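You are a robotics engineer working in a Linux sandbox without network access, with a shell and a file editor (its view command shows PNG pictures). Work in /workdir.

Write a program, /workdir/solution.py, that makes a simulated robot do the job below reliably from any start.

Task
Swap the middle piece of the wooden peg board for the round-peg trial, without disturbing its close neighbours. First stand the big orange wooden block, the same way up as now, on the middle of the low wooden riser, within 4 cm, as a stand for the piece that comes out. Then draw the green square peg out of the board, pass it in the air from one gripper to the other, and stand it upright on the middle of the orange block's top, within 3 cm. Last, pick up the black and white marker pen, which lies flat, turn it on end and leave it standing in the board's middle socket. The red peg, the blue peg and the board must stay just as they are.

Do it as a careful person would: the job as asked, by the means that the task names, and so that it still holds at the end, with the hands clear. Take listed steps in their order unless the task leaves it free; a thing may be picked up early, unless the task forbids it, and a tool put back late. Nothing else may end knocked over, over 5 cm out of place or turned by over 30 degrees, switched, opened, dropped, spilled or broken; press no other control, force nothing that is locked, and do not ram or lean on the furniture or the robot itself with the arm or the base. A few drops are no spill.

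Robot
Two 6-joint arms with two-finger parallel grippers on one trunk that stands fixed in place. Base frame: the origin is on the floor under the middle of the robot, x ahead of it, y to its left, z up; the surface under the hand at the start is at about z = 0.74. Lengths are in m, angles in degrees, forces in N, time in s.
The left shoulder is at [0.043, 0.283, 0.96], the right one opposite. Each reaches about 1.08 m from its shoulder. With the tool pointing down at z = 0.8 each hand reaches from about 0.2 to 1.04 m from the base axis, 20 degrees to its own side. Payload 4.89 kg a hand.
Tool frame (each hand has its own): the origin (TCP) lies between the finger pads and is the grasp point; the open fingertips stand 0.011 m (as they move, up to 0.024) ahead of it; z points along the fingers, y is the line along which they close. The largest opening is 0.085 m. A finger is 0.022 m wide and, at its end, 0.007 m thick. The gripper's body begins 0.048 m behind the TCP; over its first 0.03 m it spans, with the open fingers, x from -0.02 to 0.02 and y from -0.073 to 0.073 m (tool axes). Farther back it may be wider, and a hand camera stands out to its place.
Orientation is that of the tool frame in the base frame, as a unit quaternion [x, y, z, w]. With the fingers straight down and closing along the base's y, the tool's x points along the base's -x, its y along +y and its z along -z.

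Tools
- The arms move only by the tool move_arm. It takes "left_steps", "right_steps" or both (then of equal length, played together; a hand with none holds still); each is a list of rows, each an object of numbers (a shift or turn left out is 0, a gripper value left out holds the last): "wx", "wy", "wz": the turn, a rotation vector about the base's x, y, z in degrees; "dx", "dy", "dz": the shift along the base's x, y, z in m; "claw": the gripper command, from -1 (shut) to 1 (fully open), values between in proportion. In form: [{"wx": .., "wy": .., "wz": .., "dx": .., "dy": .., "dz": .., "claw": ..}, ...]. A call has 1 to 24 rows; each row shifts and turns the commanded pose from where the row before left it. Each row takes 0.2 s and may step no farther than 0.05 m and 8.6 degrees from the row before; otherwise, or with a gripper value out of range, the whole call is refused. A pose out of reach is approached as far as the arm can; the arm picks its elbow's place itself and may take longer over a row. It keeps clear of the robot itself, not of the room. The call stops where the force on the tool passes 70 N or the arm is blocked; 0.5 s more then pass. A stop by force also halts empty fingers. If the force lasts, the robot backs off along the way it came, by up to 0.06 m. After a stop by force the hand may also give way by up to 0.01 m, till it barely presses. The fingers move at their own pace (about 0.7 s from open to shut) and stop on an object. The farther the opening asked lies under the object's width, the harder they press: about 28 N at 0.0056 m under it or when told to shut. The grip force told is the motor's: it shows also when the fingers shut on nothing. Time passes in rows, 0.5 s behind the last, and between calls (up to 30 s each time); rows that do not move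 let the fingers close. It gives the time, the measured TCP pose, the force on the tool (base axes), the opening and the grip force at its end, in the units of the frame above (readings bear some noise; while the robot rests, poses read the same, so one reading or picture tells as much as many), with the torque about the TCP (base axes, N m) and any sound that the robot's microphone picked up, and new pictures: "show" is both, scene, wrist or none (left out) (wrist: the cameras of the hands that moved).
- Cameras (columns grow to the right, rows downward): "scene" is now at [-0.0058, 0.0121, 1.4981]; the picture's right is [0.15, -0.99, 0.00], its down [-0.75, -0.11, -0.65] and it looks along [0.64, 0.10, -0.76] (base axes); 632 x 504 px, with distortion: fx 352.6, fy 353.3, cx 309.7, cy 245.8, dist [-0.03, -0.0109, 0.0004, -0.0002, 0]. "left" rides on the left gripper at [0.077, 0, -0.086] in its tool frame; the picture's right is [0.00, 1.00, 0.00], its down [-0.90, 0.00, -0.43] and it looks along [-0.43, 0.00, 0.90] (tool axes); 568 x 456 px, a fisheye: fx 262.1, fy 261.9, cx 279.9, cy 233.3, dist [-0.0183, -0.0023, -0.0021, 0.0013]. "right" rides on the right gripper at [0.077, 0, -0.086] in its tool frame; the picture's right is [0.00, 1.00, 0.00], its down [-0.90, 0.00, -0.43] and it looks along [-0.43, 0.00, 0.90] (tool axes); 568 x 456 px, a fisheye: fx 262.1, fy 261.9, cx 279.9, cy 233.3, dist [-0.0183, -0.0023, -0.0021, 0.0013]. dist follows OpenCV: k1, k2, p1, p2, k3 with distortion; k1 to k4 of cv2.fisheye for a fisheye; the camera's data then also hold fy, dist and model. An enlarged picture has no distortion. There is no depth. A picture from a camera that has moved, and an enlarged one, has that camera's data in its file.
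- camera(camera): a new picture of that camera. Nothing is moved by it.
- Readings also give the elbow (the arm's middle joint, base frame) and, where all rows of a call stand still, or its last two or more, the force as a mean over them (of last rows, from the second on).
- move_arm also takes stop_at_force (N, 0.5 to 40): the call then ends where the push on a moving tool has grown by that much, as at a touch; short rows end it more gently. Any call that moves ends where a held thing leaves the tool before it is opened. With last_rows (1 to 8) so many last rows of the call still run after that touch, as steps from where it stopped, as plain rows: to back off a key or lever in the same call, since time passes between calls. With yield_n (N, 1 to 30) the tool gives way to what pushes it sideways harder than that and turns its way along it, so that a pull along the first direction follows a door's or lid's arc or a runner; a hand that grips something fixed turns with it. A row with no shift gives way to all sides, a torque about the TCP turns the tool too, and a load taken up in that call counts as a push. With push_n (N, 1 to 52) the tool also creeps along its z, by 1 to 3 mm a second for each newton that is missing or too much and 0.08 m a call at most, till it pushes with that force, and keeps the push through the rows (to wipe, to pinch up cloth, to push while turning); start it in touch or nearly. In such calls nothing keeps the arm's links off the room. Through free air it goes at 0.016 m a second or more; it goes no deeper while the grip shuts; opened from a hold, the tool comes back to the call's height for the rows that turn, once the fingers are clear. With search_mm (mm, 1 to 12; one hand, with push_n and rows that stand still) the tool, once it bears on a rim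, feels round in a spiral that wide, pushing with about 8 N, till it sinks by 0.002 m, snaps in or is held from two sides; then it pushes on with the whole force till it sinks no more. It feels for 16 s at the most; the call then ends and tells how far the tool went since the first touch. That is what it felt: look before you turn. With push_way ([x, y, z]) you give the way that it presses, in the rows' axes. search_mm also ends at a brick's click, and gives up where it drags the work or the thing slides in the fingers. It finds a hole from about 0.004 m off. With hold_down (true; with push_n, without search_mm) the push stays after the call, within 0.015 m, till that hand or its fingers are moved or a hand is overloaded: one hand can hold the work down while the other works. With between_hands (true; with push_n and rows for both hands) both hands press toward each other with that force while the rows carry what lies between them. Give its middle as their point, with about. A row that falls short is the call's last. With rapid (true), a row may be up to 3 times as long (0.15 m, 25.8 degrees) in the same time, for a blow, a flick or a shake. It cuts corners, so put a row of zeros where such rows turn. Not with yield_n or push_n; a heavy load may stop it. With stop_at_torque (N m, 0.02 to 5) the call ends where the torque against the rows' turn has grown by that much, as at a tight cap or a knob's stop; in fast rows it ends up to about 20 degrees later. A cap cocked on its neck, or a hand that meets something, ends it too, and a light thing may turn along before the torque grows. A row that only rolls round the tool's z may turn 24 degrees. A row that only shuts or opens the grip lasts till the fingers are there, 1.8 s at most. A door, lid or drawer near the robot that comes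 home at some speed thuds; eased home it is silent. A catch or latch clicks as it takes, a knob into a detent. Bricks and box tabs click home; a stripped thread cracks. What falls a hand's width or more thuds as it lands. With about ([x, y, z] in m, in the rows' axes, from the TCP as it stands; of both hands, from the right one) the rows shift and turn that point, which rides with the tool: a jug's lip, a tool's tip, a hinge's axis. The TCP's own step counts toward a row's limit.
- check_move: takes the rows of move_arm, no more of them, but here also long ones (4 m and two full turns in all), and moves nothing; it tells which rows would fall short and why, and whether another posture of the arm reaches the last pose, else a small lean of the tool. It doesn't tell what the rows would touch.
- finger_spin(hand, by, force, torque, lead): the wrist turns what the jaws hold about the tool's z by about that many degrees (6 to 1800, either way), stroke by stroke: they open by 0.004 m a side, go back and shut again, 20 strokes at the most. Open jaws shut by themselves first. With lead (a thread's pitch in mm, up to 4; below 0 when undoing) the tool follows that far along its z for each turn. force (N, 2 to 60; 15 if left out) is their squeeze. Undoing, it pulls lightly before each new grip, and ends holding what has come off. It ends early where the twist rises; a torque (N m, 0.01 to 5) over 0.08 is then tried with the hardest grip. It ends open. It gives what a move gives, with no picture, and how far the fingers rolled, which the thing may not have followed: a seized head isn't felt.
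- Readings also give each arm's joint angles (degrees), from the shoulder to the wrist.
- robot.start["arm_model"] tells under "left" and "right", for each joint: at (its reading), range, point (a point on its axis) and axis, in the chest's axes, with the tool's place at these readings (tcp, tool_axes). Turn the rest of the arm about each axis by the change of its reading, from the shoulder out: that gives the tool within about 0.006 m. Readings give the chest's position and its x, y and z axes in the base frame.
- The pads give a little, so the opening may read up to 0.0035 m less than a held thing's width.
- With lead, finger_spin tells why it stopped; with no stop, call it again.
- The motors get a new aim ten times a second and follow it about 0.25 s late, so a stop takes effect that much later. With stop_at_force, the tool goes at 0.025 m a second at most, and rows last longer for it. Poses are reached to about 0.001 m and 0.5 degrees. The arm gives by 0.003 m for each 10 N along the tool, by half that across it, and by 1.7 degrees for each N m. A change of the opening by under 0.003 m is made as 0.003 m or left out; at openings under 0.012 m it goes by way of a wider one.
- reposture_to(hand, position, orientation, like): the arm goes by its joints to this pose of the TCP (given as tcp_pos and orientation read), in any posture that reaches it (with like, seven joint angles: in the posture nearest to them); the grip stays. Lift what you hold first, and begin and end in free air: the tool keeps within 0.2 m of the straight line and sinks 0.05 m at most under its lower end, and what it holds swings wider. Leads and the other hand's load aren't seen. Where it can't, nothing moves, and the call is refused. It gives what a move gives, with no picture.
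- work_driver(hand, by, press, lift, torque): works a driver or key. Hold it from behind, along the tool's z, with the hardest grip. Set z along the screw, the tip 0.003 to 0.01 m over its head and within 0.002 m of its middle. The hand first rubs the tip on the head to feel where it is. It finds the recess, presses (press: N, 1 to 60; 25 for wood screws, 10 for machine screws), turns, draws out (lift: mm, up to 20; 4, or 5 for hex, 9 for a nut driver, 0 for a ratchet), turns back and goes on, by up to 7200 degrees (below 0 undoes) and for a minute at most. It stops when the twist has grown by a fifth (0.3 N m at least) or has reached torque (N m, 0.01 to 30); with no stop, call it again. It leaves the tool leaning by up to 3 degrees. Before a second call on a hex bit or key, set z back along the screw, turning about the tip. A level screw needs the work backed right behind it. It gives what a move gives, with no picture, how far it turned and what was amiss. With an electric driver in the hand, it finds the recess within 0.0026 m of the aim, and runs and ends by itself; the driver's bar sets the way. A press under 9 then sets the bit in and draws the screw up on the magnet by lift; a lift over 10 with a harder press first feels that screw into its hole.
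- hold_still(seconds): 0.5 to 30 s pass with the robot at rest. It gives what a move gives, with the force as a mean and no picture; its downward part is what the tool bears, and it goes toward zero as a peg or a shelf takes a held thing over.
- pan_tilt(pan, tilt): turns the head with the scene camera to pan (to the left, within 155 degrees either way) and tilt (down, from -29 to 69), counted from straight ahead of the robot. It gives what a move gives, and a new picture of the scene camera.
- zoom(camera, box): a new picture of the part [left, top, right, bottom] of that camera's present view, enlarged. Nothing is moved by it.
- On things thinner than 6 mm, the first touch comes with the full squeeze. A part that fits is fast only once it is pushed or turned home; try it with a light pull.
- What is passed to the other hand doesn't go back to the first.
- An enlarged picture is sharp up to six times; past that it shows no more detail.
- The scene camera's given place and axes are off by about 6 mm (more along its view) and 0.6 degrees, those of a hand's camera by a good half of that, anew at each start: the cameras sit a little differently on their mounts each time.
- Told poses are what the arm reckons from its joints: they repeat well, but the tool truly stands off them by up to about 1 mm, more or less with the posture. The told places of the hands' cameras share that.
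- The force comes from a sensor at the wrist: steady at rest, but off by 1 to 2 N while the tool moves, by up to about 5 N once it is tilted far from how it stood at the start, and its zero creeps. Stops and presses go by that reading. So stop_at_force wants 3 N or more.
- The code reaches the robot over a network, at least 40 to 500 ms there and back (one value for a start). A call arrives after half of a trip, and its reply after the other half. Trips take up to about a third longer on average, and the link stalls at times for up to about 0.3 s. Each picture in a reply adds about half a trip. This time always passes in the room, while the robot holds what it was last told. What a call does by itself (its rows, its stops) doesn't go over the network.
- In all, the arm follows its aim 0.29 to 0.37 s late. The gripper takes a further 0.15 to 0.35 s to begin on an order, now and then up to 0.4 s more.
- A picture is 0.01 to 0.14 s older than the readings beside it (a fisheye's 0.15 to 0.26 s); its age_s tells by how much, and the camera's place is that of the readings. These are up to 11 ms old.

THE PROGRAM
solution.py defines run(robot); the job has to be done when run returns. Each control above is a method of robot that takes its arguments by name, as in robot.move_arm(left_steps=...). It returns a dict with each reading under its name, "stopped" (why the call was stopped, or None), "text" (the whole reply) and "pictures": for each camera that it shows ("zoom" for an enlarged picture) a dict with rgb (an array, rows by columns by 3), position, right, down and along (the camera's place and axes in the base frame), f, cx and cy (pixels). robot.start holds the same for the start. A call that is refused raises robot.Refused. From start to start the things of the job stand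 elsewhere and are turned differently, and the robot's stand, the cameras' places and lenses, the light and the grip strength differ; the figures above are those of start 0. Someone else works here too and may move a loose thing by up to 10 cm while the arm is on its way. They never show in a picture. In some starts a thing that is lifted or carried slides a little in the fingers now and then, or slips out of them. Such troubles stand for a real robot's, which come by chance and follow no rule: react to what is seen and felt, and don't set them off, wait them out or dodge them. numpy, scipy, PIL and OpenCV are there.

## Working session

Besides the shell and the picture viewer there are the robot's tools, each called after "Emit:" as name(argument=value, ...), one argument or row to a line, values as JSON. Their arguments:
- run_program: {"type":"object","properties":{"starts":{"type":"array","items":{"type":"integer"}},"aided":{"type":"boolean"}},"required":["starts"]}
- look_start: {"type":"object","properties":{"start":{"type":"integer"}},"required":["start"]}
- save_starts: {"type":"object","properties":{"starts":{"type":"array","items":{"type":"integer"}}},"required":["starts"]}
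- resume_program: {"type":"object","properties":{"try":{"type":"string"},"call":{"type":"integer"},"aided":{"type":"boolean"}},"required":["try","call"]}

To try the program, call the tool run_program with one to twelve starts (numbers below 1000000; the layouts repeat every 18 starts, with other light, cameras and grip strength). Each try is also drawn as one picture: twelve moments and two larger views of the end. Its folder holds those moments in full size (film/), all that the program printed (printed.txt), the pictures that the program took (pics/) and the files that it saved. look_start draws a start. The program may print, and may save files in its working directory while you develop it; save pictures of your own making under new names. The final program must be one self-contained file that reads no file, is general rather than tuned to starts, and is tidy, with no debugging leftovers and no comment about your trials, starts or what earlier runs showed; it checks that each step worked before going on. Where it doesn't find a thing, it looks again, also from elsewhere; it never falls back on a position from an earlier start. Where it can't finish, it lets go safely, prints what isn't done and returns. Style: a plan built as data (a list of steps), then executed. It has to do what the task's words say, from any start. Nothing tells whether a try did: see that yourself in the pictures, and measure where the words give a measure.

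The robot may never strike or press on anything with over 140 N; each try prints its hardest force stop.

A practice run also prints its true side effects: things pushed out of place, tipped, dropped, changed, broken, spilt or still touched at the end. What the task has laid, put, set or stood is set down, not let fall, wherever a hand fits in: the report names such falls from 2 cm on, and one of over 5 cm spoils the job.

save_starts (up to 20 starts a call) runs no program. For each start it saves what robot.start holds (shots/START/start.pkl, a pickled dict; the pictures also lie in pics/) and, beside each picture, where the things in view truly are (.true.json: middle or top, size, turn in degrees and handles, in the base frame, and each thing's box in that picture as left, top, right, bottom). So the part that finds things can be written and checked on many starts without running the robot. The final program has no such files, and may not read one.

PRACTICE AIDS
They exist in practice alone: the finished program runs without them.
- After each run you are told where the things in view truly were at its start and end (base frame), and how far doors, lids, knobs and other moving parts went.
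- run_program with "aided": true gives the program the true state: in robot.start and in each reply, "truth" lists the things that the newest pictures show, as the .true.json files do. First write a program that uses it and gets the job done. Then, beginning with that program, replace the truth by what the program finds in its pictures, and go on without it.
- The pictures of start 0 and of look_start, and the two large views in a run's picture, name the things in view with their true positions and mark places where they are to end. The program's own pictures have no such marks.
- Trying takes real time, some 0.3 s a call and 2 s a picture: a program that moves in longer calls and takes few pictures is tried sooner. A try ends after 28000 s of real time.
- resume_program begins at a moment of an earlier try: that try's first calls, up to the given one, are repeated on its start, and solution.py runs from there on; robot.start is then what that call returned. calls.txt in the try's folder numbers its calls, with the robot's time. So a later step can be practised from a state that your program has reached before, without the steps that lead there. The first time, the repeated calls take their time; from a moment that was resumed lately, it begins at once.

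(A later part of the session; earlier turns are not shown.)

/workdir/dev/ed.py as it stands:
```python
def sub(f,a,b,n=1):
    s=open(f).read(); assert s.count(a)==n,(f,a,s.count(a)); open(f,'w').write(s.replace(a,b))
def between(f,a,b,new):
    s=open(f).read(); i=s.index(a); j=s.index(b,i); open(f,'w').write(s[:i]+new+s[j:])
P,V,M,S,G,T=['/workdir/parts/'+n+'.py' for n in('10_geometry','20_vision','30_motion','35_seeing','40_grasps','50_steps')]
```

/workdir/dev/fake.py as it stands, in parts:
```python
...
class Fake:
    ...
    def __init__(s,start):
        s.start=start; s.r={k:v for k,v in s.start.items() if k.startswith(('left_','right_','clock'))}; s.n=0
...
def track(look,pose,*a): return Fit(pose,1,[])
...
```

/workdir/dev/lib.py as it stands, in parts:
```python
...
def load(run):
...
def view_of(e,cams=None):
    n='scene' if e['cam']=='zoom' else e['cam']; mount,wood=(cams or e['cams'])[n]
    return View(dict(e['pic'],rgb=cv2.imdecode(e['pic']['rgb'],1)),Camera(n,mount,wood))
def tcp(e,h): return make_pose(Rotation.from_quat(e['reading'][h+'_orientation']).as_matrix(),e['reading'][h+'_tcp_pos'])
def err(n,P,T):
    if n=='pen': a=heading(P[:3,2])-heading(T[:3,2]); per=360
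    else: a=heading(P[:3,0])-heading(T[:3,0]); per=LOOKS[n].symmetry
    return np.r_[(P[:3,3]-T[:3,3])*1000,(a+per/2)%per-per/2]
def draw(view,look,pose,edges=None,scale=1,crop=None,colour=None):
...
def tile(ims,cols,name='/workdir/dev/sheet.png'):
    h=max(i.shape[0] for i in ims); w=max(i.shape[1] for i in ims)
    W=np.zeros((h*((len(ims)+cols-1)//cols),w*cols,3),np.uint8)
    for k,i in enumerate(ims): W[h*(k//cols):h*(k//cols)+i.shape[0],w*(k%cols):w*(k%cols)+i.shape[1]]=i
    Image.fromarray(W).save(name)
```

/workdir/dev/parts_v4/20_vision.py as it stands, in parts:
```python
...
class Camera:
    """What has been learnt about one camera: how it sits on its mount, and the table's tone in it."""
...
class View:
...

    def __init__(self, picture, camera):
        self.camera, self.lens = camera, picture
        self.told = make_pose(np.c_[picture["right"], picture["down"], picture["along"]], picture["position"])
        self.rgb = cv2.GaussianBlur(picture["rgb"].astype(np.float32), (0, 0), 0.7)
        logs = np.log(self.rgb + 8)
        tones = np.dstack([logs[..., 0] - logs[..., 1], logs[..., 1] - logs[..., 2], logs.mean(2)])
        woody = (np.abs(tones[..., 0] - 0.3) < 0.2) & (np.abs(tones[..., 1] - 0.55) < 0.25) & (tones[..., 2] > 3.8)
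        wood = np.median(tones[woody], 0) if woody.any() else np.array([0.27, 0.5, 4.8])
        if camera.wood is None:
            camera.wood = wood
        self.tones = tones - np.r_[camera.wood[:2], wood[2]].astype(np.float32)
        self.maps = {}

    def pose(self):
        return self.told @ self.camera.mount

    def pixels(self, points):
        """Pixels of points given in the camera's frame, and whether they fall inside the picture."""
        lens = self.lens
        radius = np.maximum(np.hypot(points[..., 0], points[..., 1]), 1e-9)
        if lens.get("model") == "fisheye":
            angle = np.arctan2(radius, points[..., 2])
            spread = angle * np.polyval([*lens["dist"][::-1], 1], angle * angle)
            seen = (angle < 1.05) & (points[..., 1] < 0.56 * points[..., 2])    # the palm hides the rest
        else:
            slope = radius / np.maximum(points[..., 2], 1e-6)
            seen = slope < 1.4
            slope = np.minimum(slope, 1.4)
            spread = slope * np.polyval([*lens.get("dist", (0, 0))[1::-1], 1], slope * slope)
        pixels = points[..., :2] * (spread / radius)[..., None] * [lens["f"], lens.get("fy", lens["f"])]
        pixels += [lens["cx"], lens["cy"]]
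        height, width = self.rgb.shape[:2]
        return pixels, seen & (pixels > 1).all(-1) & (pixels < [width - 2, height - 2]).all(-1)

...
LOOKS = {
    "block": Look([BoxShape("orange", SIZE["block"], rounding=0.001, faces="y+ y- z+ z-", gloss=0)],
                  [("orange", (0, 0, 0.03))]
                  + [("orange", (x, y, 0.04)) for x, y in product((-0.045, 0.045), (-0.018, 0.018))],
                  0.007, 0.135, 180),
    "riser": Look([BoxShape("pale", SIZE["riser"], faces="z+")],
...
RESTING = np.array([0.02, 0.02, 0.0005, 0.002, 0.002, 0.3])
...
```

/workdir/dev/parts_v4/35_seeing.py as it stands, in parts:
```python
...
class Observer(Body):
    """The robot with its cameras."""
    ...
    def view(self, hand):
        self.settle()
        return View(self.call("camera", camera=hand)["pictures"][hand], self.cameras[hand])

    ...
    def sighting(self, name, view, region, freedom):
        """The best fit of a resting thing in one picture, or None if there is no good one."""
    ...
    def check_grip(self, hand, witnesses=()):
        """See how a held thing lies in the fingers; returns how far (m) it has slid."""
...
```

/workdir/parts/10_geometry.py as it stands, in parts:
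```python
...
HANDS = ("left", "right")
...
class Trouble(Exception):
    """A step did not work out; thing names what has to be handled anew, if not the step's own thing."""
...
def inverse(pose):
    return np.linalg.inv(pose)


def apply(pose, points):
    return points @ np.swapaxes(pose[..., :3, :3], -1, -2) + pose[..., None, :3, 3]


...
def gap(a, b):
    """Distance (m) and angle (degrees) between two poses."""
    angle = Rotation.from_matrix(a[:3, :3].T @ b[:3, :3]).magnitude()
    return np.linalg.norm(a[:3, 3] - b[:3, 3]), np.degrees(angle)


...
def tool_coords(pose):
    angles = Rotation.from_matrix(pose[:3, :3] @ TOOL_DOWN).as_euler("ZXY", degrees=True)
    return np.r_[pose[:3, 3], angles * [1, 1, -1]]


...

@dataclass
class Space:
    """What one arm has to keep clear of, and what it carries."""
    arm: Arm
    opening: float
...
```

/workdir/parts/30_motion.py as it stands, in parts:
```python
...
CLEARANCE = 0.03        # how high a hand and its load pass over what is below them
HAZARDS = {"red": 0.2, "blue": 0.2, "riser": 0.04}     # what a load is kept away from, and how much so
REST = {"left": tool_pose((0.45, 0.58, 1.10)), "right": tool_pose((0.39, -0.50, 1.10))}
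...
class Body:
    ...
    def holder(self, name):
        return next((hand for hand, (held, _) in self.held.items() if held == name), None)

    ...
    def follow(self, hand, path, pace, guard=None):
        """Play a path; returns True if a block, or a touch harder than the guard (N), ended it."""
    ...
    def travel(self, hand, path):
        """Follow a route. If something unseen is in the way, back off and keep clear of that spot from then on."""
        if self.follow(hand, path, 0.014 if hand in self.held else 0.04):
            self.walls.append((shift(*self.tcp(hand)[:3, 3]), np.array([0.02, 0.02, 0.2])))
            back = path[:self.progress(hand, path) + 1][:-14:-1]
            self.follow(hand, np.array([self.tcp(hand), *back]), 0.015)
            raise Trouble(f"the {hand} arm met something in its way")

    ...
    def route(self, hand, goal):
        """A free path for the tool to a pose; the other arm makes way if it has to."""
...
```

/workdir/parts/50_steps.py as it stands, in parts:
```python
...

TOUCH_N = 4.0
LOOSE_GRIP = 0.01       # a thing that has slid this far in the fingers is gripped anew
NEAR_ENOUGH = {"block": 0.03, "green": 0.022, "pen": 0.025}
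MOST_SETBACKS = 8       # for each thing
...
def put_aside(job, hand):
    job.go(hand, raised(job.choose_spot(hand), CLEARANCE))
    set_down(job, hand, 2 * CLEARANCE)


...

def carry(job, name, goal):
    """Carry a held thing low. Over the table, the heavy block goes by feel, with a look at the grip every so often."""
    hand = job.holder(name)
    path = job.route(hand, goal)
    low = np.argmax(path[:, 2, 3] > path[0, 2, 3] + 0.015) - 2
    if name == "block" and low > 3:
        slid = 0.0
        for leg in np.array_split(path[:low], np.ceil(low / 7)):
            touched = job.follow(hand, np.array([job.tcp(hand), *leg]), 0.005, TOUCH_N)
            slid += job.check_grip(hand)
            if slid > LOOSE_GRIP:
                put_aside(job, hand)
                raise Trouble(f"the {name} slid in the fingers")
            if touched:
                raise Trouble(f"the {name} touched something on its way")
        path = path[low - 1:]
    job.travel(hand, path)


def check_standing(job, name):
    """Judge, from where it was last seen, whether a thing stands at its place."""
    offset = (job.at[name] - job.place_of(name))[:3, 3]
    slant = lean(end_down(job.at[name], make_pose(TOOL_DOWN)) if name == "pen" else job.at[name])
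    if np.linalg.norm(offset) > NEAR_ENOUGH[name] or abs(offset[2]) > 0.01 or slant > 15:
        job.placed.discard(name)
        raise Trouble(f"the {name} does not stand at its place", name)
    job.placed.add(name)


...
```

```bash
cd /workdir && for s in 426 431; do echo == $s; grep -v '^\s*$' runs/015_start$s/printed.txt | cut -c1-170 | awk '/choose_grip block/{p=1} /choose_grip green/{p=0} p'; done
```

```text
== 426
 118.9 choose_grip block left [  0.39    0.275   0.819  13.156   0.107 -28.059] False
 128.6 spot block True err [ 0.6 -0.9  0.5] true tilt 0 m 0.88
 133.3 still_there block True m 0.75
 140.2 grasp left block True 0.0548
 143.9 check_grip left block slid 1.0 lean 0.5 err [0.1 0.1 0.6] true tilt 0 m 0.60
 143.9 choose_place block [  0.945   0.082   0.892 129.755  -0.185 -27.89 ]
 152.2 check_grip left block slid 0.9 lean 0.6 err [-0.3 -0.2  0.5] true tilt 0 m 0.53
 160.5 check_grip left block slid 0.4 lean 0.7 err [ 0.4  0.3 -0. ] true tilt 0 m 0.58
 168.4 check_grip left block slid 0.4 lean 0.6 err [-0.2 -0.1  0.3] true tilt 0 m 0.62
 176.4 check_grip left block slid 0.3 lean 0.5 err [ 0.7  0.2 -0.1] true tilt 0 m 0.68
 184.4 check_grip left block slid 0.6 lean 0.8 err [ 0.3 -0.6  0.1] true tilt 0 m 0.78
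 192.2 check_grip left block slid 0.1 lean 1.1 err [ 0.5 -0.1 -0.1] true tilt 0 m 0.79
 198.5   stopped: put/carry stopped in row 13 (left hand): the held thing left the tool; the commanded pose is now the
 198.5   TRUE SLIDE block in left [-16.  -0.  29.] -> [-41.  41.  90.] tilt 0 z 0.786 put/carry
stand the block on the middle of the riser: the block slipped out of the left hand
 208.7 spot board True err [ 0.  -0.6 -0.2] true tilt 0 m 0.99
 248.9 spot block True err [ 0.2 -1.5  0.4] true tilt 0 m 0.38/0.52/0.96
 248.9 choose_grip block left [  0.672  -0.002   0.82  -86.919   0.001 -28.016] False
 259.8 spot block True err [-0.8 -1.9  0.3] true tilt 0 m 0.88
 264.5 still_there block True m 0.75
 271.6 grasp left block True 0.0548
 275.2 check_grip left block slid 1.7 lean 1.4 err [ 0.6 -0.3  0.1] true tilt 0 m 0.62
 275.2 choose_place block [  0.944   0.083   0.892 130.056  -1.529 -27.916]
 284.3 check_grip left block slid 0.4 lean 1.4 err [-0.1 -0.5 -0.3] true tilt 0 m 0.60
 295.1 check_grip left block slid 0.5 lean 0.8 err [ 0.3 -0.1 -0.6] true tilt 0 m 0.62
 305.4 check_grip left block slid 0.5 lean 0.2 err [ 0.9 -0.3  0.4] true tilt 1 m 0.57
 315.7 check_grip left block slid 0.8 lean 0.7 err [ 0.2 -0.1 -0.1] true tilt 1 m 0.52
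 324.7   TRUE SLIDE block in left [-14.  -0.  30.] -> [-31.   0.  62.] tilt 0 z 0.786 put/carry
 326.1   TRUE SLIDE block in left [-31.   0.  62.] -> [-32. -14.  70.] tilt 14 z 0.792 put/carry/check_grip
stand the block on the middle of the riser: the block slipped out of the left hand
 327.7   stopped: back_off stopped in row 5 (left hand): the held thing left the tool; the commanded pose is now the 
 335.8 spot board True err [-0.1 -0.8 -0.4] true tilt 0 m 0.99
 355.8 spot block True err [ 2.4 -3.7  0.3] true tilt 0 m 0.36/0.40/0.84
 355.8 choose_grip block left [   0.677   -0.056    0.824 -158.76     0.005  -35.999] False
 369.6 spot block True err [6.3 2.7 0. ] true tilt 0 m 0.76
 374.9 spot block True err [-2.3 -0.6  0.2] true tilt 0 m 0.75
 380.2 spot block True err [4.4 2.1 0.1] true tilt 0 m 0.76
 385.3 spot block True err [-2.2 -0.5  0.2] true tilt 0 m 0.75
 390.4 spot block True err [5.5 2.4 0.1] true tilt 0 m 0.77
 395.6 spot block True err [-2.1 -0.7  0.2] true tilt 0 m 0.75
 400.8 spot block True err [-2.2 -0.5  0.1] true tilt 0 m 0.81
 405.9 still_there block True m 0.67
 413.0 grasp left block True 0.0548
 416.6 check_grip left block slid 0.0 lean 0.0 err [-2.  -0.2 -0. ] true tilt 0 m 0.20
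 416.6 choose_place block [  0.945   0.083   0.897 120.003  -0.187 -36.098]
 425.9 check_grip left block slid 1.2 lean 0.5 err [-0.8 -0.9  0.1] true tilt 0 m 0.42
 436.2 check_grip left block slid 1.0 lean 1.4 err [-0.1 -0.8 -0. ] true tilt 0 m 0.52
 446.7 check_grip left block slid 0.4 lean 1.5 err [-0.   0.  -0.2] true tilt 0 m 0.64
 456.9 check_grip left block slid 0.8 lean 1.2 err [ 0.9 -0.1 -0.3] true tilt 0 m 0.65
 467.2 check_grip left block slid 0.7 lean 1.1 err [ 0.4 -0.9  0.1] true tilt 0 m 0.62
 477.5 check_grip left block slid 0.4 lean 0.4 err [ 1.2 -1.1  0.5] true tilt 0 m 0.63
 487.8 check_grip left block slid 0.4 lean 0.2 err [ 1.2 -0.9 -0.4] true tilt 0 m 0.56
 502.5 check_grip left block slid 1.9 lean 0.6 err [-0.5 -0.1 -0.7] true tilt 0 m 0.60
 511.7   stopped: put stopped in row 12 (left hand): the force on the tool changed by as much as was asked; the 
 527.2 spot board True err [-0.1 -0.8 -0.4] true tilt 0 m 0.63/0.99
 529.8 spot green True err [ 0.1 -0.6  0.1] true tilt 0 m 0.33/0.46/1.00
== 431
 115.8 choose_grip block left [  0.438   0.254   0.829  13.216   0.092 -44.025] False
 124.9 spot block True err [ 0.6 -0.1  0.4] true tilt 0 m 0.75
 129.2 still_there block True m 0.69
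 135.7 grasp left block True 0.0549
 139.1 check_grip left block slid 1.0 lean 0.6 err [-0.5  0.9 -0.9] true tilt 0 m 0.62
 139.1 choose_place block [  0.996   0.062   0.903 129.546  -0.267 -43.252]
 147.1 check_grip left block slid 2.5 lean 2.7 err [-4.8 -0.6 -1.4] true tilt 0 m 0.62
 154.8 check_grip left block slid 3.4 lean 2.9 err [-1.7 -1.  -3.9] true tilt 0 m 0.54
 162.2 check_grip left block slid 3.0 lean 0.1 err [ 0.  -0.3 -0.9] true tilt 0 m 0.67
 169.7 check_grip left block slid 0.7 lean 0.5 err [-0.6  0.2 -0.2] true tilt 0 m 0.66
 177.3 check_grip left block slid 0.6 lean 0.9 err [-0.  -0.  -0.5] true tilt 0 m 0.72
 177.3 choose_spot left [  0.451  -0.05    0.829  59.63    0.673 -43.644]
 188.3   stopped: put/carry/put_aside/set_down stopped in row 3 (left hand): the force on the tool changed by as much as was asked; the c
stand the block on the middle of the riser: the block slid in the fingers
 202.4 spot board True err [-1.2 -0.4  0.2] true tilt 0 m 0.98
 204.7 spot block True err [-1.   0.2 -0. ] true tilt 0 m 1.00/1.00
 204.7 choose_grip block left [   0.45    -0.051    0.828 -120.677    0.078  -43.995] False
 215.7 spot block True err [ 8.5 17.   0.1] true tilt 0 m 0.70
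 215.7 choose_grip block left [   0.46    -0.034    0.829 -120.162   -0.     -43.998] False
 221.2 spot block False err [ 8.5 17.   0.1] true tilt 0 m 0.55
pick up the orange block: the block is not where it was
 231.3 spot board True err [-1.2 -0.4  0.2] true tilt 0 m 1.00
 233.7 spot block True err [-1.   0.1 -0. ] true tilt 0 m 1.00/1.00
 233.7 choose_grip block left [   0.45    -0.051    0.828 -120.611    0.091  -43.991] False
 244.6 spot block True err [-2.3 -1.4  0.1] true tilt 0 m 0.75
 249.1 still_there block True m 0.66
 255.5 grasp left block True 0.0553
 259.0 check_grip left block slid 2.3 lean 0.4 err [ 0.2 -0.6 -1.6] true tilt 0 m 0.69
 259.0 choose_place block [  0.995   0.063   0.904 130.001  -0.154 -43.431]
 268.2 check_grip left block slid 0.4 lean 0.5 err [ 0.2 -0.6 -1.8] true tilt 0 m 0.75
 278.4 check_grip left block slid 0.5 lean 0.4 err [-0.1 -0.6 -1.5] true tilt 0 m 0.69
 288.7 check_grip left block slid 0.6 lean 0.2 err [ 0.5 -0.6 -1.6] true tilt 0 m 0.64
 299.1 check_grip left block slid 0.5 lean 0.9 err [-0.3 -0.7 -1.5] true tilt 0 m 0.54
 309.0 check_grip left block slid 1.4 lean 0.8 err [-0.1 -0.3 -0.1] true tilt 1 m 0.59
 317.3 check_grip left block slid 0.5 lean 0.8 err [ 0.8 -0.2 -0.2] true tilt 0 m 0.68
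 331.2 check_grip left block slid 1.7 lean 1.7 err [-0.4 -0.3  0.3] true tilt 0 m 0.66
 340.1   stopped: put stopped in row 11 (left hand): the force on the tool changed by as much as was asked; the 
 357.2 spot board True err [-1.2 -0.4  0.2] true tilt 0 m 0.71/1.00
 359.5 spot green True err [-1.2 -0.3  0.7] true tilt 0 m 0.45/0.38/1.00
```

```bash
cd /workdir && for s in 428; do echo == $s; grep -v '^\s*$' runs/015_start$s/printed.txt | cut -c1-170 | awk '/choose_grip green/{p=1} /choose_grip pen/{p=0} p'; done
```

```text
== 428
 231.9 choose_grip green right [  0.63    0.143   0.833 -89.68   -0.    -11.994] False
 245.8 spot green True err [-0.3 -1.   0.5] true tilt 0 m 0.67/0.28/1.00
 250.2 still_there green True m 0.84
 255.6 grasp right green True 0.0299
 259.4 check_grip right green slid 1.2 lean 0.4 err [ 0.4 -0.9  1.1] true tilt 0 m 0.83
 259.4 choose_meeting right [  0.4    -0.16    0.892 -79.504   0.155 -12.188]
 272.8   stopped: hand_over stopped in row 21 (right hand): the held thing left the tool; the commanded pose is now th
 272.8   TRUE SLIDE green in right [-7. -0. 37.] -> [  0.   7. 113.] tilt 0 z 0.782 hand_over
pass the peg to the other gripper: the green slipped out of the right hand
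 281.2 spot board True err [ 0.3 -0.4  0.1] true tilt 0 m 1.00
 283.1 spot green True err [-0.2  0.   0.4] true tilt 0 m 0.62/1.00/0.13
 283.1 choose_grip green right [  0.402  -0.133   0.821 -80.615   0.065 -32.04 ] False
 295.2 spot green True err [-0.1 -1.6  0.5] true tilt 0 m 1.00/0.49
 299.4 still_there green True m 1.00
 304.6 grasp right green True 0.0299
 307.9 check_grip right green slid 21.1 lean 9.3 err [ 0.9 -0.1 -1.2] true tilt 9 m 0.83
 311.4   stopped: pick/set_down stopped in row 6 (right hand): the force on the tool changed by as much as was asked; the 
draw the green peg out of the board: the green slid in the fingers
 324.2 spot board True err [ 0.2 -0.4  0.1] true tilt 0 m 1.00
 326.1 spot green True err [0.3 0.5 0.4] true tilt 0 m 0.67/1.00/0.32
 326.1 choose_grip green left [   0.4     -0.123    0.821 -171.226   -0.037  -12.059] False
 341.5 spot green True err [ 0.3 -0.2  0.4] true tilt 0 m 1.00/0.39
 345.8 still_there green True m 1.00
 351.9 grasp left green True 0.0299
 355.2 check_grip left green slid 1.2 lean 1.3 err [-0.  -0.3 -0.3] true tilt 0 m 0.76
 355.2 choose_meeting left [  0.559  -0.12    0.893  -9.599   0.351 -10.741]
 362.3   stopped: hand_over stopped in row 17 (left hand): the held thing left the tool; the commanded pose is now the
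 362.3   TRUE SLIDE green in left [-8. -0. 37.] -> [-36.  52. 102.] tilt 90 z 0.755 hand_over
pass the peg to the other gripper: the green slipped out of the left hand
 372.1 spot board True err [ 0.2 -0.4  0.1] true tilt 0 m 1.00
 374.0 spot green True err [-0.1 -0.7 -0.1] true tilt 90 m 1.00/0.38/1.00
 374.0 choose_grip green left [  0.491  -0.176   0.767 -44.23    0.    -25.028] False
 384.7 spot green True err [ 1.2 -1.4 -0.3] true tilt 90 m 0.58/1.00
 388.9 still_there green True m 1.00
 394.4 grasp left green True 0.0299
 397.6 check_grip left green slid 1.7 lean 90.7 err [ 0.6 -0.3 -2.1] true tilt 90 m 0.83
 397.6 choose_meeting left [   0.61    -0.109    0.873 -130.058   -0.57    65.507]
 412.4 check_grip left green slid 1.9 lean 0.6 err [ 0.2 -0.2  0. ] true tilt 1 m 0.87
 421.0 check_grip left green slid 0.2 lean 0.8 err [-0.   0.1  0.1] true tilt 1 m 0.93
 431.1 grasp right green True 0.0302
 443.6 check_grip right green slid 0.5 lean 0.8 err [-1.1 -0.4  1.2] true tilt 1 m 0.61
 443.6 choose_place green [  0.941   0.009   0.934 -20.213   0.164  64.685]
 457.7 check_grip right green slid 3.9 lean 0.6 err [ 2.4 -0.6 -0.6] true tilt 1 m 0.97/0.49
 462.2 check_grip right green slid 0.3 lean 0.2 err [ 2.6 -1.2 -1.8] true tilt 0 m 0.53
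 471.2   stopped: put stopped in row 3 (right hand): the force on the tool changed by as much as was asked; the 
 485.4 spot board True err [ 0.3 -0.4  0.1] true tilt 0 m 0.68/1.00
       in socket [0.623  0.1106 0.8093] lean 139.6 match 0.42
 487.3 spot pen True err [-0.8  0.6  0.1] true tilt 0 m 0.42/0.91/0.00
```

```bash
cd /workdir && cat dev/lib.py | head -50; cat > /tmp/v.py <<'EOF'
import sys
exec(open('/workdir/dev/lib.py').read())
import pickle
L=pickle.load(open('/workdir/runs/015_start431/log.pkl','rb'))
for i,e in enumerate(L):
    c=e['reading']['clock']
    if 120<c<250: print(i,round(c,1),e['tag'],list(e['pictures']),np.round(e['reading']['left_ft_force'],1))
EOF
python3 /tmp/v.py
```

```text
import glob,time,sys,pickle
for f in sorted(glob.glob('/workdir/parts/*.py')): exec(compile(open(f).read(),f,'exec'))
exec(open('/workdir/dev/data.py').read())
from PIL import Image
np.set_printoptions(suppress=True,precision=2,linewidth=200)
def load(run):
    L=pickle.load(open(f'/workdir/runs/{run}/log.pkl','rb')); T={}; R={}
    for e in L:
        T.update(truth_of(e['truth'])); e['T']=dict(T)
        for t in e['truth'] or []:
            if t['name'] in NAMES and 'centre' in t: R[NAMES[t['name']]]=t
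        e['R']=dict(R)
        (e['cam'],e['pic']),=e['pictures'].items(); e['clock']=e['reading']['clock']
    return L
def view_of(e,cams=None):
    n='scene' if e['cam']=='zoom' else e['cam']; mount,wood=(cams or e['cams'])[n]
    return View(dict(e['pic'],rgb=cv2.imdecode(e['pic']['rgb'],1)),Camera(n,mount,wood))
def tcp(e,h): return make_pose(Rotation.from_quat(e['reading'][h+'_orientation']).as_matrix(),e['reading'][h+'_tcp_pos'])
def err(n,P,T):
    if n=='pen': a=heading(P[:3,2])-heading(T[:3,2]); per=360
    else: a=heading(P[:3,0])-heading(T[:3,0]); per=LOOKS[n].symmetry
    return np.r_[(P[:3,3]-T[:3,3])*1000,(a+per/2)%per-per/2]
def draw(view,look,pose,edges=None,scale=1,crop=None,colour=None):
    im=view.lens['rgb'] if colour is None else np.repeat((view.likeness(colour)*255).astype(np.uint8)[...,None],3,2)
    im=cv2.resize(im,None,fx=scale,fy=scale,interpolation=cv2.INTER_CUBIC).copy()
    tc=inverse(view.pose())@pose; allp=[]
    for sh in look.shapes:
        p,o,b=(x[0] for x in sh.outline(inverse(tc)[None,:3,3])); uv,seen=view.pixels(apply(tc,p))
        for u in uv[b&seen]: cv2.circle(im,tuple(((u+.5)*scale).astype(int)),1,(0,255,255),-1); allp.append((u+.5)*scale)
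    if edges is not None:
        for u,w in zip(edges.pixels,edges.weights):
            if w>0.3: cv2.circle(im,tuple(((u+.5)*scale).astype(int)),1,(255,0,255),-1)
    if crop and allp:
        a=np.array(allp); c=(a.min(0)+a.max(0))/2; r=(a.max(0)-a.min(0)).max()*0.65+5
        M=np.array([[crop/2/r,0,crop/2-c[0]*crop/2/r],[0,crop/2/r,crop/2-c[1]*crop/2/r]]); im=cv2.warpAffine(im,M,(crop,crop),flags=cv2.INTER_AREA)
    elif crop: im=cv2.resize(im,(crop,crop),interpolation=cv2.INTER_AREA)
    return im
def tile(ims,cols,name='/workdir/dev/sheet.png'):
    h=max(i.shape[0] for i in ims); w=max(i.shape[1] for i in ims)
    W=np.zeros((h*((len(ims)+cols-1)//cols),w*cols,3),np.uint8)
    for k,i in enumerate(ims): W[h*(k//cols):h*(k//cols)+i.shape[0],w*(k%cols):w*(k%cols)+i.shape[1]]=i
    Image.fromarray(W).save(name)
22 124.9 pick/aim ['left'] [-1.4  0.5 -0.4]
23 129.2 pick/aim/still_there ['left'] [-1.1  0.2 -0.1]
24 139.1 pick/check_grip ['left'] [-1.8  0.6 -4.3]
25 139.1 pick/check_grip ['zoom'] [-1.8  0.6 -4.3]
26 147.1 put/carry/check_grip ['left'] [-1.1  0.6 -3.9]
27 147.1 put/carry/check_grip ['zoom'] [-1.1  0.6 -3.9]
28 154.8 put/carry/check_grip ['left'] [-0.8  0.5 -3. ]
29 154.8 put/carry/check_grip ['zoom'] [-0.8  0.5 -3. ]
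30 162.2 put/carry/check_grip ['left'] [-0.4  0.4 -3. ]
31 162.2 put/carry/check_grip ['zoom'] [-0.4  0.4 -3. ]
32 169.7 put/carry/check_grip ['left'] [-0.3  0.7 -3. ]
33 169.7 put/carry/check_grip ['zoom'] [-0.3  0.7 -3. ]
34 177.3 put/carry/check_grip ['left'] [ 0.7  1.4 -2.6]
35 177.3 put/carry/check_grip ['zoom'] [ 0.7  1.4 -2.6]
36 202.4 pick ['zoom'] [ 0.5 -0.3  0.2]
37 204.7 pick/find ['scene'] [ 0.5 -0.3  0. ]
38 204.7 pick/find ['zoom'] [ 0.5 -0.3  0. ]
39 215.7 pick/aim ['left'] [ 1.1 -0.1 -1.2]
40 221.2 pick/aim ['left'] [ 0.4 -1.  -1. ]
41 231.3 pick ['zoom'] [ 0.8 -0.4  0. ]
42 233.7 pick/find ['scene'] [ 0.9 -0.4  0. ]
43 233.7 pick/find ['zoom'] [ 0.9 -0.4  0. ]
44 244.6 pick/aim ['left'] [-0.2 -0.1 -1.1]
45 249.1 pick/aim/still_there ['left'] [ 0.8 -1.1 -0.4]
```

```bash
cd /workdir && cat > /tmp/v.py <<'EOF'
exec(open('/workdir/dev/lib.py').read())
ims=[]
for run,idx in (('015_start431',[39,40,44]),('015_start426',None)):
    L=load(run)
    if idx is None: idx=[i for i,e in enumerate(L) if 365<e['clock']<382 and e['tag']=='pick/aim'][:3]
    for i in idx:
        e=L[i]; v=view_of(e); nxt=L[i+1]['at']['block']
        ims.append(draw(v,LOOKS['block'],nxt))
tile(ims,3)
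EOF
python3 /tmp/v.py
```

```text
(no output)
```

View /workdir/dev/sheet.png

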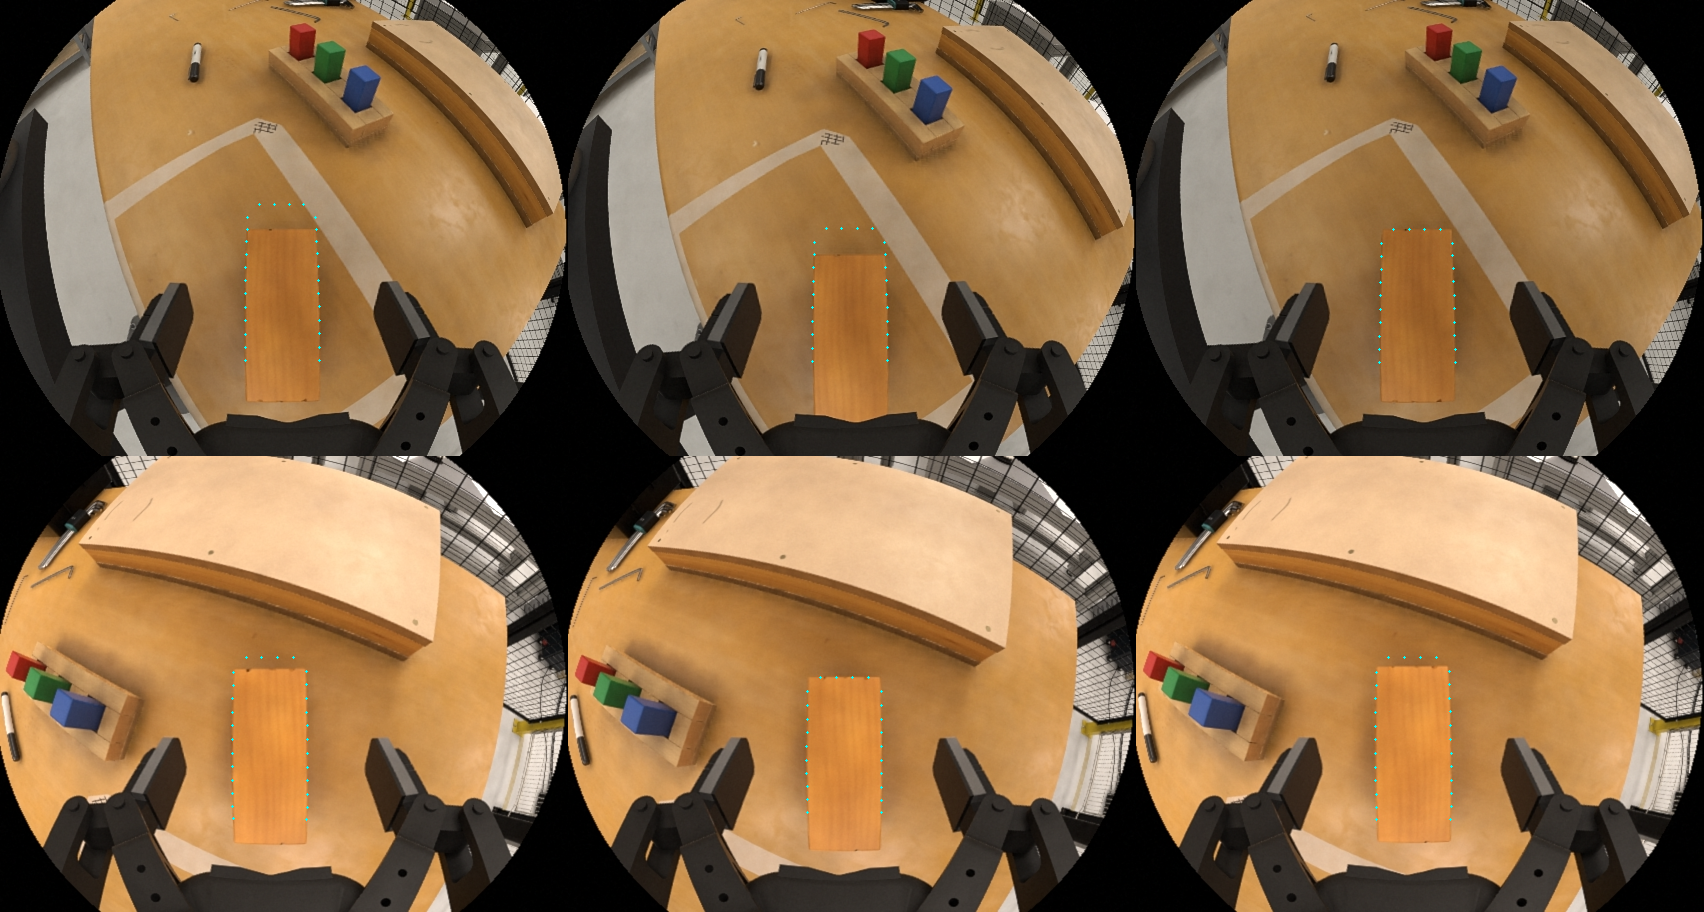

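```bash
cd /workdir && python3 - <<'EOF'
exec(open('dev/ed.py').read())
sub(V,'''    def __init__(self, picture, camera):
        self.camera, self.lens = camera, picture
''','''    def __init__(self, picture, camera, holding=False):
        self.camera, self.lens = camera, picture
        self.lowest = 0.56 if holding else 0.78     # in a hand's picture, the gripper hides what is below this slope
''')
sub(V,"(points[..., 1] < 0.56 * points[..., 2])    # the palm hides the rest","(points[..., 1] < self.lowest * points[..., 2])")
sub(S,'''["pictures"][hand], self.cameras[hand])''','''["pictures"][hand], self.cameras[hand], hand in self.held)''')
sub('dev/lib.py',"Camera(n,mount,wood))","Camera(n,mount,wood),n in e['held'])")
EOF
cat > dev/t_aim.py <<'EOF'
exec(open('/workdir/dev/lib.py').read())
import os
res={}
for run in sorted(os.listdir('/workdir/runs')):
    if run[:3] not in sys.argv[1:] or not os.path.exists(f'/workdir/runs/{run}/log.pkl'): continue
    L=load(run)
    for i,e in enumerate(L):
        if e['tag']!='pick/aim' or e['cam'] not in HANDS: continue
        t=tcp(e,e['cam']); name=min(('block','green','pen'),key=lambda n:np.linalg.norm(e['at'][n][:2,3]-t[:2,3]) if n in e['at'] else 9)
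        if name!='block' or 'block' not in e['T']: continue
        row=[]
        for low in (.56,.78):
            v=view_of(e); v.lowest=low
            o=Observer.__new__(Observer); o.at=dict(e['at']); o.lost={}; o.overview=None
            m=o.at[name][:2,3]; f=o.sighting(name,v,(m-.14,m+.14),RESTING)
            row.append((np.linalg.norm((f.pose-e['T'][name])[:2,3])*1000,f.match) if f else (99,0))
        print(run,i,round(tool_coords(t)[5]),np.round(row,2).ravel(),flush=True) if max(row[0][0],row[1][0])>2.5 or row[1][1]<.72 else 0
        res[run,i]=row
r=np.array(list(res.values())); print(len(r),'median',np.median(r,0).ravel(),'max',r.max(0).ravel(),'min',r.min(0).ravel())
EOF
pkill -f dev/mc.py; (python3 dev/t_aim.py 015 011 > /tmp/a1.txt 2>&1 & python3 dev/t_aim.py 012 013 > /tmp/a2.txt 2>&1; wait; cat /tmp/a1.txt /tmp/a2.txt); grep -c OK /tmp/mc0.txt; grep -v OK /tmp/mc0.txt | cut -c1-300
```

```text
015_start426 64 -36 [6.84 0.76 2.61 1.  ]
015_start426 65 -36 [2.35 0.75 2.54 1.  ]
015_start426 66 -36 [4.85 0.76 2.55 1.  ]
015_start426 67 -36 [2.3  0.75 2.61 1.  ]
015_start426 68 -36 [5.94 0.77 2.4  1.  ]
015_start431 39 -44 [19.04  0.7   3.05  1.  ]
015_start431 40 -44 [99.    0.    2.8   0.81]
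015_start431 44 -44 [2.63 0.75 2.68 1.  ]
40 median [1.12 0.89 1.1  1.  ] max [99.    1.    3.05  1.  ] min [0.34 0.   0.24 0.81]
013_start413 24 -44 [0.62 0.81 6.72 0.8 ]
013_start421 23 -44 [99  0 99  0]
013_start421 26 -44 [0.59 0.81 7.12 0.82]
34 median [0.82 0.96 0.87 1.  ] max [99.  1. 99.  1.] min [0.28 0.   0.28 0.  ]
36
```

```bash
cd /workdir && cat > /tmp/v.py <<'EOF'
exec(open('/workdir/dev/lib.py').read())
ims=[]
for run,i in (('013_start413',24),('013_start421',26),('013_start421',23)):
    L=load(run); e=L[i]; v=view_of(e)
    o=Observer.__new__(Observer); o.at=dict(e['at']); o.lost={}; o.overview=None
    m=o.at['block'][:2,3]; f=o.sighting('block',v,(m-.14,m+.14),RESTING)
    ims.append(draw(v,LOOKS['block'],f.pose if f else e['T']['block'],f.edges[0] if f else None))
tile(ims,3)
EOF
python3 /tmp/v.py
```

```text
(no output)
```

View /workdir/dev/sheet.png

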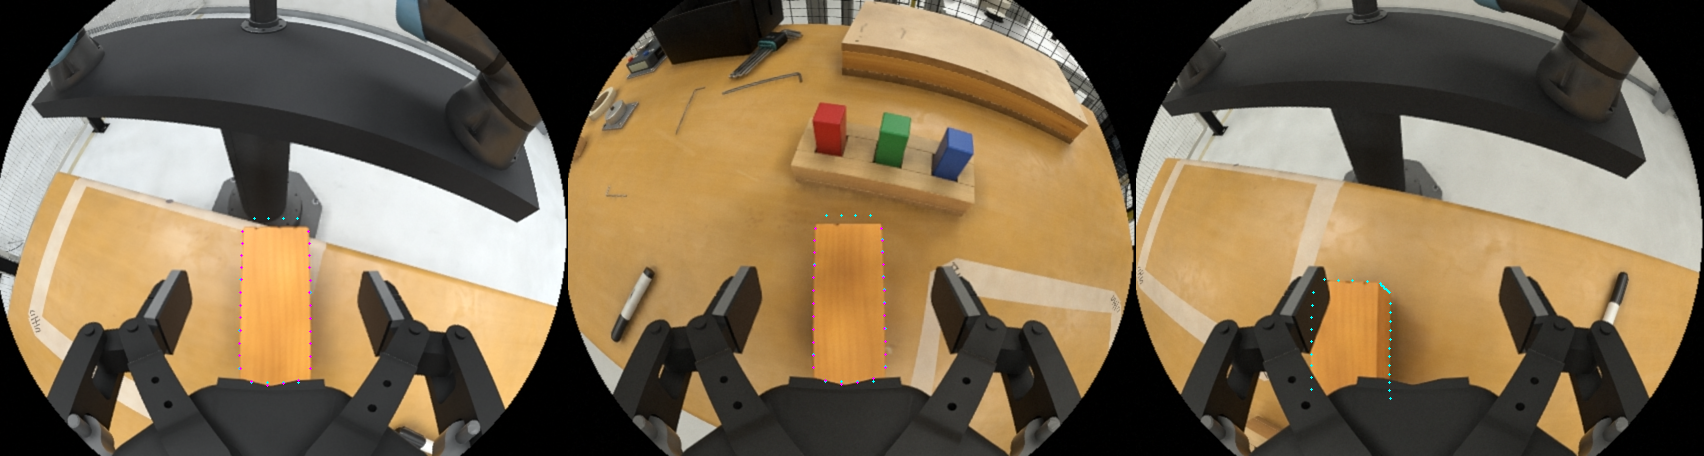

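```bash
cd /workdir && cat > /tmp/v.py <<'EOF'
exec(open('/workdir/dev/lib.py').read())
import os
for run in sorted(os.listdir('/workdir/runs')):
    if run[:3] not in ('013','015'): continue
    L=load(run); out=[]
    for h in HANDS:
        es=[e for e in L if e['tag'].startswith('pick/aim') and e['cam']==h]
        if not es: continue
        e=es[-1]; v=view_of(e); t=tcp(e,h)
        c=(inverse(t)@v.told)
        p=apply(inverse(v.pose())@t,np.array([[0.02,0,-0.048]]))
        px=v.pixels(p)[0][0]
        col=v.lens['rgb'][:,int(px[0])-25:int(px[0])+25].astype(float); o=(col[...,0]-col[...,2]).mean(1)
        row=np.nonzero(o>25)[0].max()
        out.append(f"{h[0]} cam {np.round(c[:3,3],3)} cy {v.lens['cy']:.0f} f {v.lens['f']:.0f} slope {p[0,1]/p[0,2]:.2f} pred {px[1]:.0f} real {row}")
    print(run[-3:],' | '.join(out))
EOF
python3 /tmp/v.py
```

```text
407 l cam [ 0.08 -0.   -0.09] cy 233 f 262 slope 0.66 pred 385 real 416 | r cam [ 0.08 -0.   -0.09] cy 233 f 262 slope 0.54 pred 363 real 386
412 l cam [ 0.08 -0.   -0.09] cy 233 f 262 slope 0.59 pred 372 real 394 | r cam [ 0.08  0.   -0.09] cy 233 f 262 slope 0.66 pred 384 real 409
413 l cam [ 0.08 -0.   -0.09] cy 233 f 262 slope 0.53 pred 360 real 379 | r cam [ 0.08 -0.   -0.09] cy 233 f 262 slope 0.75 pred 401 real 428
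414 l cam [ 0.08  0.   -0.09] cy 233 f 262 slope 0.51 pred 357 real 379 | r cam [ 0.08  0.   -0.09] cy 233 f 262 slope 0.64 pred 382 real 411
415 l cam [ 0.08  0.   -0.09] cy 233 f 262 slope 0.55 pred 364 real 386 | r cam [ 0.08  0.   -0.09] cy 233 f 262 slope 0.56 pred 367 real 390
416 l cam [ 0.08 -0.   -0.09] cy 233 f 262 slope 0.54 pred 362 real 386 | r cam [ 0.08 -0.   -0.09] cy 233 f 262 slope 0.60 pred 374 real 405
417 l cam [ 0.08 -0.   -0.09] cy 233 f 262 slope 0.60 pred 375 real 400 | r cam [ 0.08 -0.   -0.09] cy 233 f 262 slope 0.53 pred 360 real 380
418 l cam [ 0.08 -0.   -0.09] cy 233 f 262 slope 0.67 pred 386 real 417 | r cam [ 0.08  0.   -0.09] cy 233 f 262 slope 0.65 pred 383 real 415
419 l cam [ 0.08 -0.   -0.09] cy 233 f 262 slope 0.50 pred 355 real 378 | r cam [ 0.08 -0.   -0.09] cy 233 f 262 slope 0.60 pred 375 real 399
420 l cam [ 0.08 -0.   -0.09] cy 233 f 262 slope 0.52 pred 358 real 385 | r cam [ 0.08  0.   -0.09] cy 233 f 262 slope 0.66 pred 386 real 413
421 l cam [ 0.08 -0.   -0.08] cy 233 f 262 slope 0.52 pred 358 real 380 | r cam [ 0.08 -0.   -0.09] cy 233 f 262 slope 0.61 pred 375 real 405
422 l cam [ 0.08 -0.   -0.09] cy 233 f 262 slope 0.51 pred 356 real 380 | r cam [ 0.08 -0.   -0.09] cy 233 f 262 slope 0.53 pred 360 real 385
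407 l cam [ 0.08 -0.   -0.09] cy 233 f 262 slope 0.67 pred 386 real 416 | r cam [ 0.08  0.   -0.09] cy 233 f 262 slope 0.53 pred 361 real 388
423 l cam [ 0.08  0.   -0.09] cy 233 f 262 slope 0.60 pred 375 real 403 | r cam [ 0.08  0.   -0.09] cy 233 f 262 slope 0.57 pred 368 real 393
424 l cam [ 0.08 -0.   -0.09] cy 233 f 262 slope 0.57 pred 369 real 397 | r cam [ 0.08  0.   -0.09] cy 233 f 262 slope 0.51 pred 356 real 380
425 l cam [ 0.08 -0.   -0.09] cy 233 f 262 slope 0.58 pred 370 real 398 | r cam [ 0.08  0.   -0.09] cy 233 f 262 slope 0.64 pred 381 real 392
426 l cam [ 0.08 -0.   -0.09] cy 233 f 262 slope 0.65 pred 384 real 417 | r cam [ 0.08 -0.   -0.09] cy 233 f 262 slope 0.64 pred 382 real 413
427 l cam [ 0.08 -0.   -0.09] cy 233 f 262 slope 0.56 pred 366 real 388 | r cam [ 0.08  0.   -0.09] cy 233 f 262 slope 0.50 pred 354 real 381
428 l cam [ 0.08 -0.   -0.09] cy 233 f 262 slope 0.56 pred 366 real 398 | r cam [ 0.08 -0.   -0.09] cy 233 f 262 slope 0.64 pred 381 real 412
429 l cam [ 0.08  0.   -0.09] cy 233 f 262 slope 0.55 pred 365 real 393 | r cam [ 0.08  0.   -0.09] cy 233 f 262 slope 0.62 pred 377 real 401
430 l cam [ 0.08 -0.   -0.09] cy 233 f 262 slope 0.56 pred 367 real 395 | r cam [ 0.08 -0.   -0.09] cy 233 f 262 slope 0.57 pred 369 real 394
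431 l cam [ 0.08 -0.   -0.09] cy 233 f 262 slope 0.67 pred 387 real 420 | r cam [ 0.08 -0.   -0.09] cy 233 f 262 slope 0.53 pred 360 real 391
432 l cam [ 0.08  0.   -0.09] cy 233 f 262 slope 0.60 pred 374 real 404 | r cam [ 0.08  0.   -0.09] cy 233 f 262 slope 0.61 pred 376 real 405
433 l cam [ 0.08  0.   -0.09] cy 233 f 262 slope 0.52 pred 359 real 389 | r cam [ 0.08 -0.   -0.09] cy 233 f 262 slope 0.55 pred 365 real 387
```

```bash
cd /workdir && python3 - <<'EOF'
exec(open('dev/ed.py').read())
sub(V,'''    def __init__(self, picture, camera, holding=False):
        self.camera, self.lens = camera, picture
        self.lowest = 0.56 if holding else 0.78     # in a hand's picture, the gripper hides what is below this slope
''','''    def __init__(self, picture, camera, tool=None):
        self.camera, self.lens, self.tool = camera, picture, tool
''')
sub(V,'''            seen = (angle < 1.05) & (points[..., 1] < self.lowest * points[..., 2])
''','''            palm = inverse(self.pose()) @ self.tool @ PALM_EDGE
            seen = (angle < 1.05) & (points[..., 1] < palm[1] / palm[2] * points[..., 2])
''')
sub(V,'''

@dataclass
class Camera:''','''PALM_EDGE = np.array([0.017, 0.0, -0.048, 1.0])     # in the tool frame; a hand's camera sees nothing below it


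@dataclass
class Camera:''')
sub(S,'''self.cameras[hand], hand in self.held)''','''self.cameras[hand], self.tcp(hand))''')
sub('dev/lib.py',"n in e['held'])","tcp(e,n) if n in HANDS else None)")
sub('dev/t_aim.py',"for low in (.56,.78):","for low in (0,):")
sub('dev/t_aim.py',"max(row[0][0],row[1][0])>2.5 or row[1][1]<.72","row[0][0]>2.5 or row[0][1]<.72")
sub(M,'''HAZARDS =''','''PACE = {"block": 0.005, "green": 0.014, "pen": 0.014, None: 0.04}      # the length of a row, by what is carried
HAZARDS =''')
sub(M,'''        if self.follow(hand, path, 0.014 if hand in self.held else 0.04):''','''        if self.follow(hand, path, PACE[self.held[hand][0] if hand in self.held else None]):''')
between(T,"def carry(job, name, goal):","def check_standing",'''def carry(job, name, goal):
    """Carry a held thing low. Over the table, the heavy block goes by feel, with a look at the grip every so often."""
    hand = job.holder(name)
    path, inside = job.route(hand, goal), job.held[hand][1]
    low = np.argmax(path[:, 2, 3] > path[0, 2, 3] + 0.015) - 2
    if name == "block" and low > 3:
        for leg in np.array_split(path[:low], np.ceil(low / 7)):
            touched = job.follow(hand, np.array([job.tcp(hand), *leg]), PACE[name], BRUSH_N)
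            job.check_grip(hand)
            if gap(inside, job.held[hand][1])[0] > LOOSE_GRIP:
                put_aside(job, hand)
                raise Trouble(f"the {name} slid in the fingers")
            if touched:
                raise Trouble(f"the {name} touched something on its way")
        path = path[low - 1:]
    job.travel(hand, path)


''')
sub(T,"TOUCH_N = 4.0\n","TOUCH_N = 4.0\nBRUSH_N = 3.0           # about the block's weight\n")
EOF
(python3 dev/t_aim.py 015 011 > /tmp/a1.txt 2>&1 & python3 dev/t_aim.py 012 013 > /tmp/a2.txt 2>&1; wait; cat /tmp/a1.txt /tmp/a2.txt); ls dev
```

```text
015_start426 64 -36 [2.6 1. ]
015_start426 66 -36 [2.55 1.  ]
015_start431 39 -44 [3.   0.88]
015_start431 40 -44 [2.8  0.75]
015_start431 44 -44 [2.62 0.87]
40 median [1.13 0.98] max [3. 1.] min [0.34 0.75]
013_start421 23 -44 [99  0]
013_start421 26 -44 [12.24  0.76]
34 median [0.86 0.98] max [99.  1.] min [0.28 0.  ]
a.txt
aided_steps.py
b.txt
data.py
ed.py
ev.sh
fake.py
hooks.py
lib.py
logsheet.py
mc.py
mc_a.txt
mc_b.txt
parts_v1
parts_v2
parts_v3
parts_v4
scenes0.png
scenes1.png
scenes2.png
sheet.png
sheet.py
solution_dev_009.py
summ.py
t1.py
t2.py
t3.py
t4.py
t5.py
t6.py
t7.py
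t8.py
t9.py
t_a.py
t_aim.py
t_bare.py
t_cal.py
t_cal2.py
t_col.py
t_drop.py
t_hand.py
t_kin.py
t_lay.py
t_map.py
t_near.py
t_paths.py
t_peg.py
t_peg2.py
t_pen.py
t_pole.py
t_route.py
t_scene.py
weak.py
```

```bash
cd /workdir && cat > /tmp/v.py <<'EOF'
exec(open('/workdir/dev/lib.py').read())
ims=[]
for run,i in (('013_start421',26),('015_start431',39),('015_start426',64)):
    L=load(run); e=L[i]; v=view_of(e)
    o=Observer.__new__(Observer); o.at=dict(e['at']); o.lost={}; o.overview=None
    m=o.at['block'][:2,3]; f=o.sighting('block',v,(m-.14,m+.14),RESTING); g=track(LOOKS['block'],o.at['block'],[v],0.002)
    for x in (f,g): print(run,err('block',x.pose,e['T']['block']),round(x.match,2),round(x.merit,2))
    ims.append(draw(v,LOOKS['block'],f.pose,f.edges[0],colour='orange'))
tile(ims,3)
EOF
python3 /tmp/v.py
```

```text
013_start421 [11.92  2.78  0.18 -0.34] 0.76 1.22
013_start421 [-0.69 -0.04  0.49 -0.42] 0.75 1.17
015_start431 [-2.41 -1.79  0.18 -0.15] 0.88 1.46
015_start431 [-2.31 -1.72 -0.11 -0.15] 0.88 1.46
015_start426 [-2.5  -0.73  0.15 -0.37] 1.0 1.52
015_start426 [-2.51 -0.74  0.09 -0.37] 1.0 1.52
```

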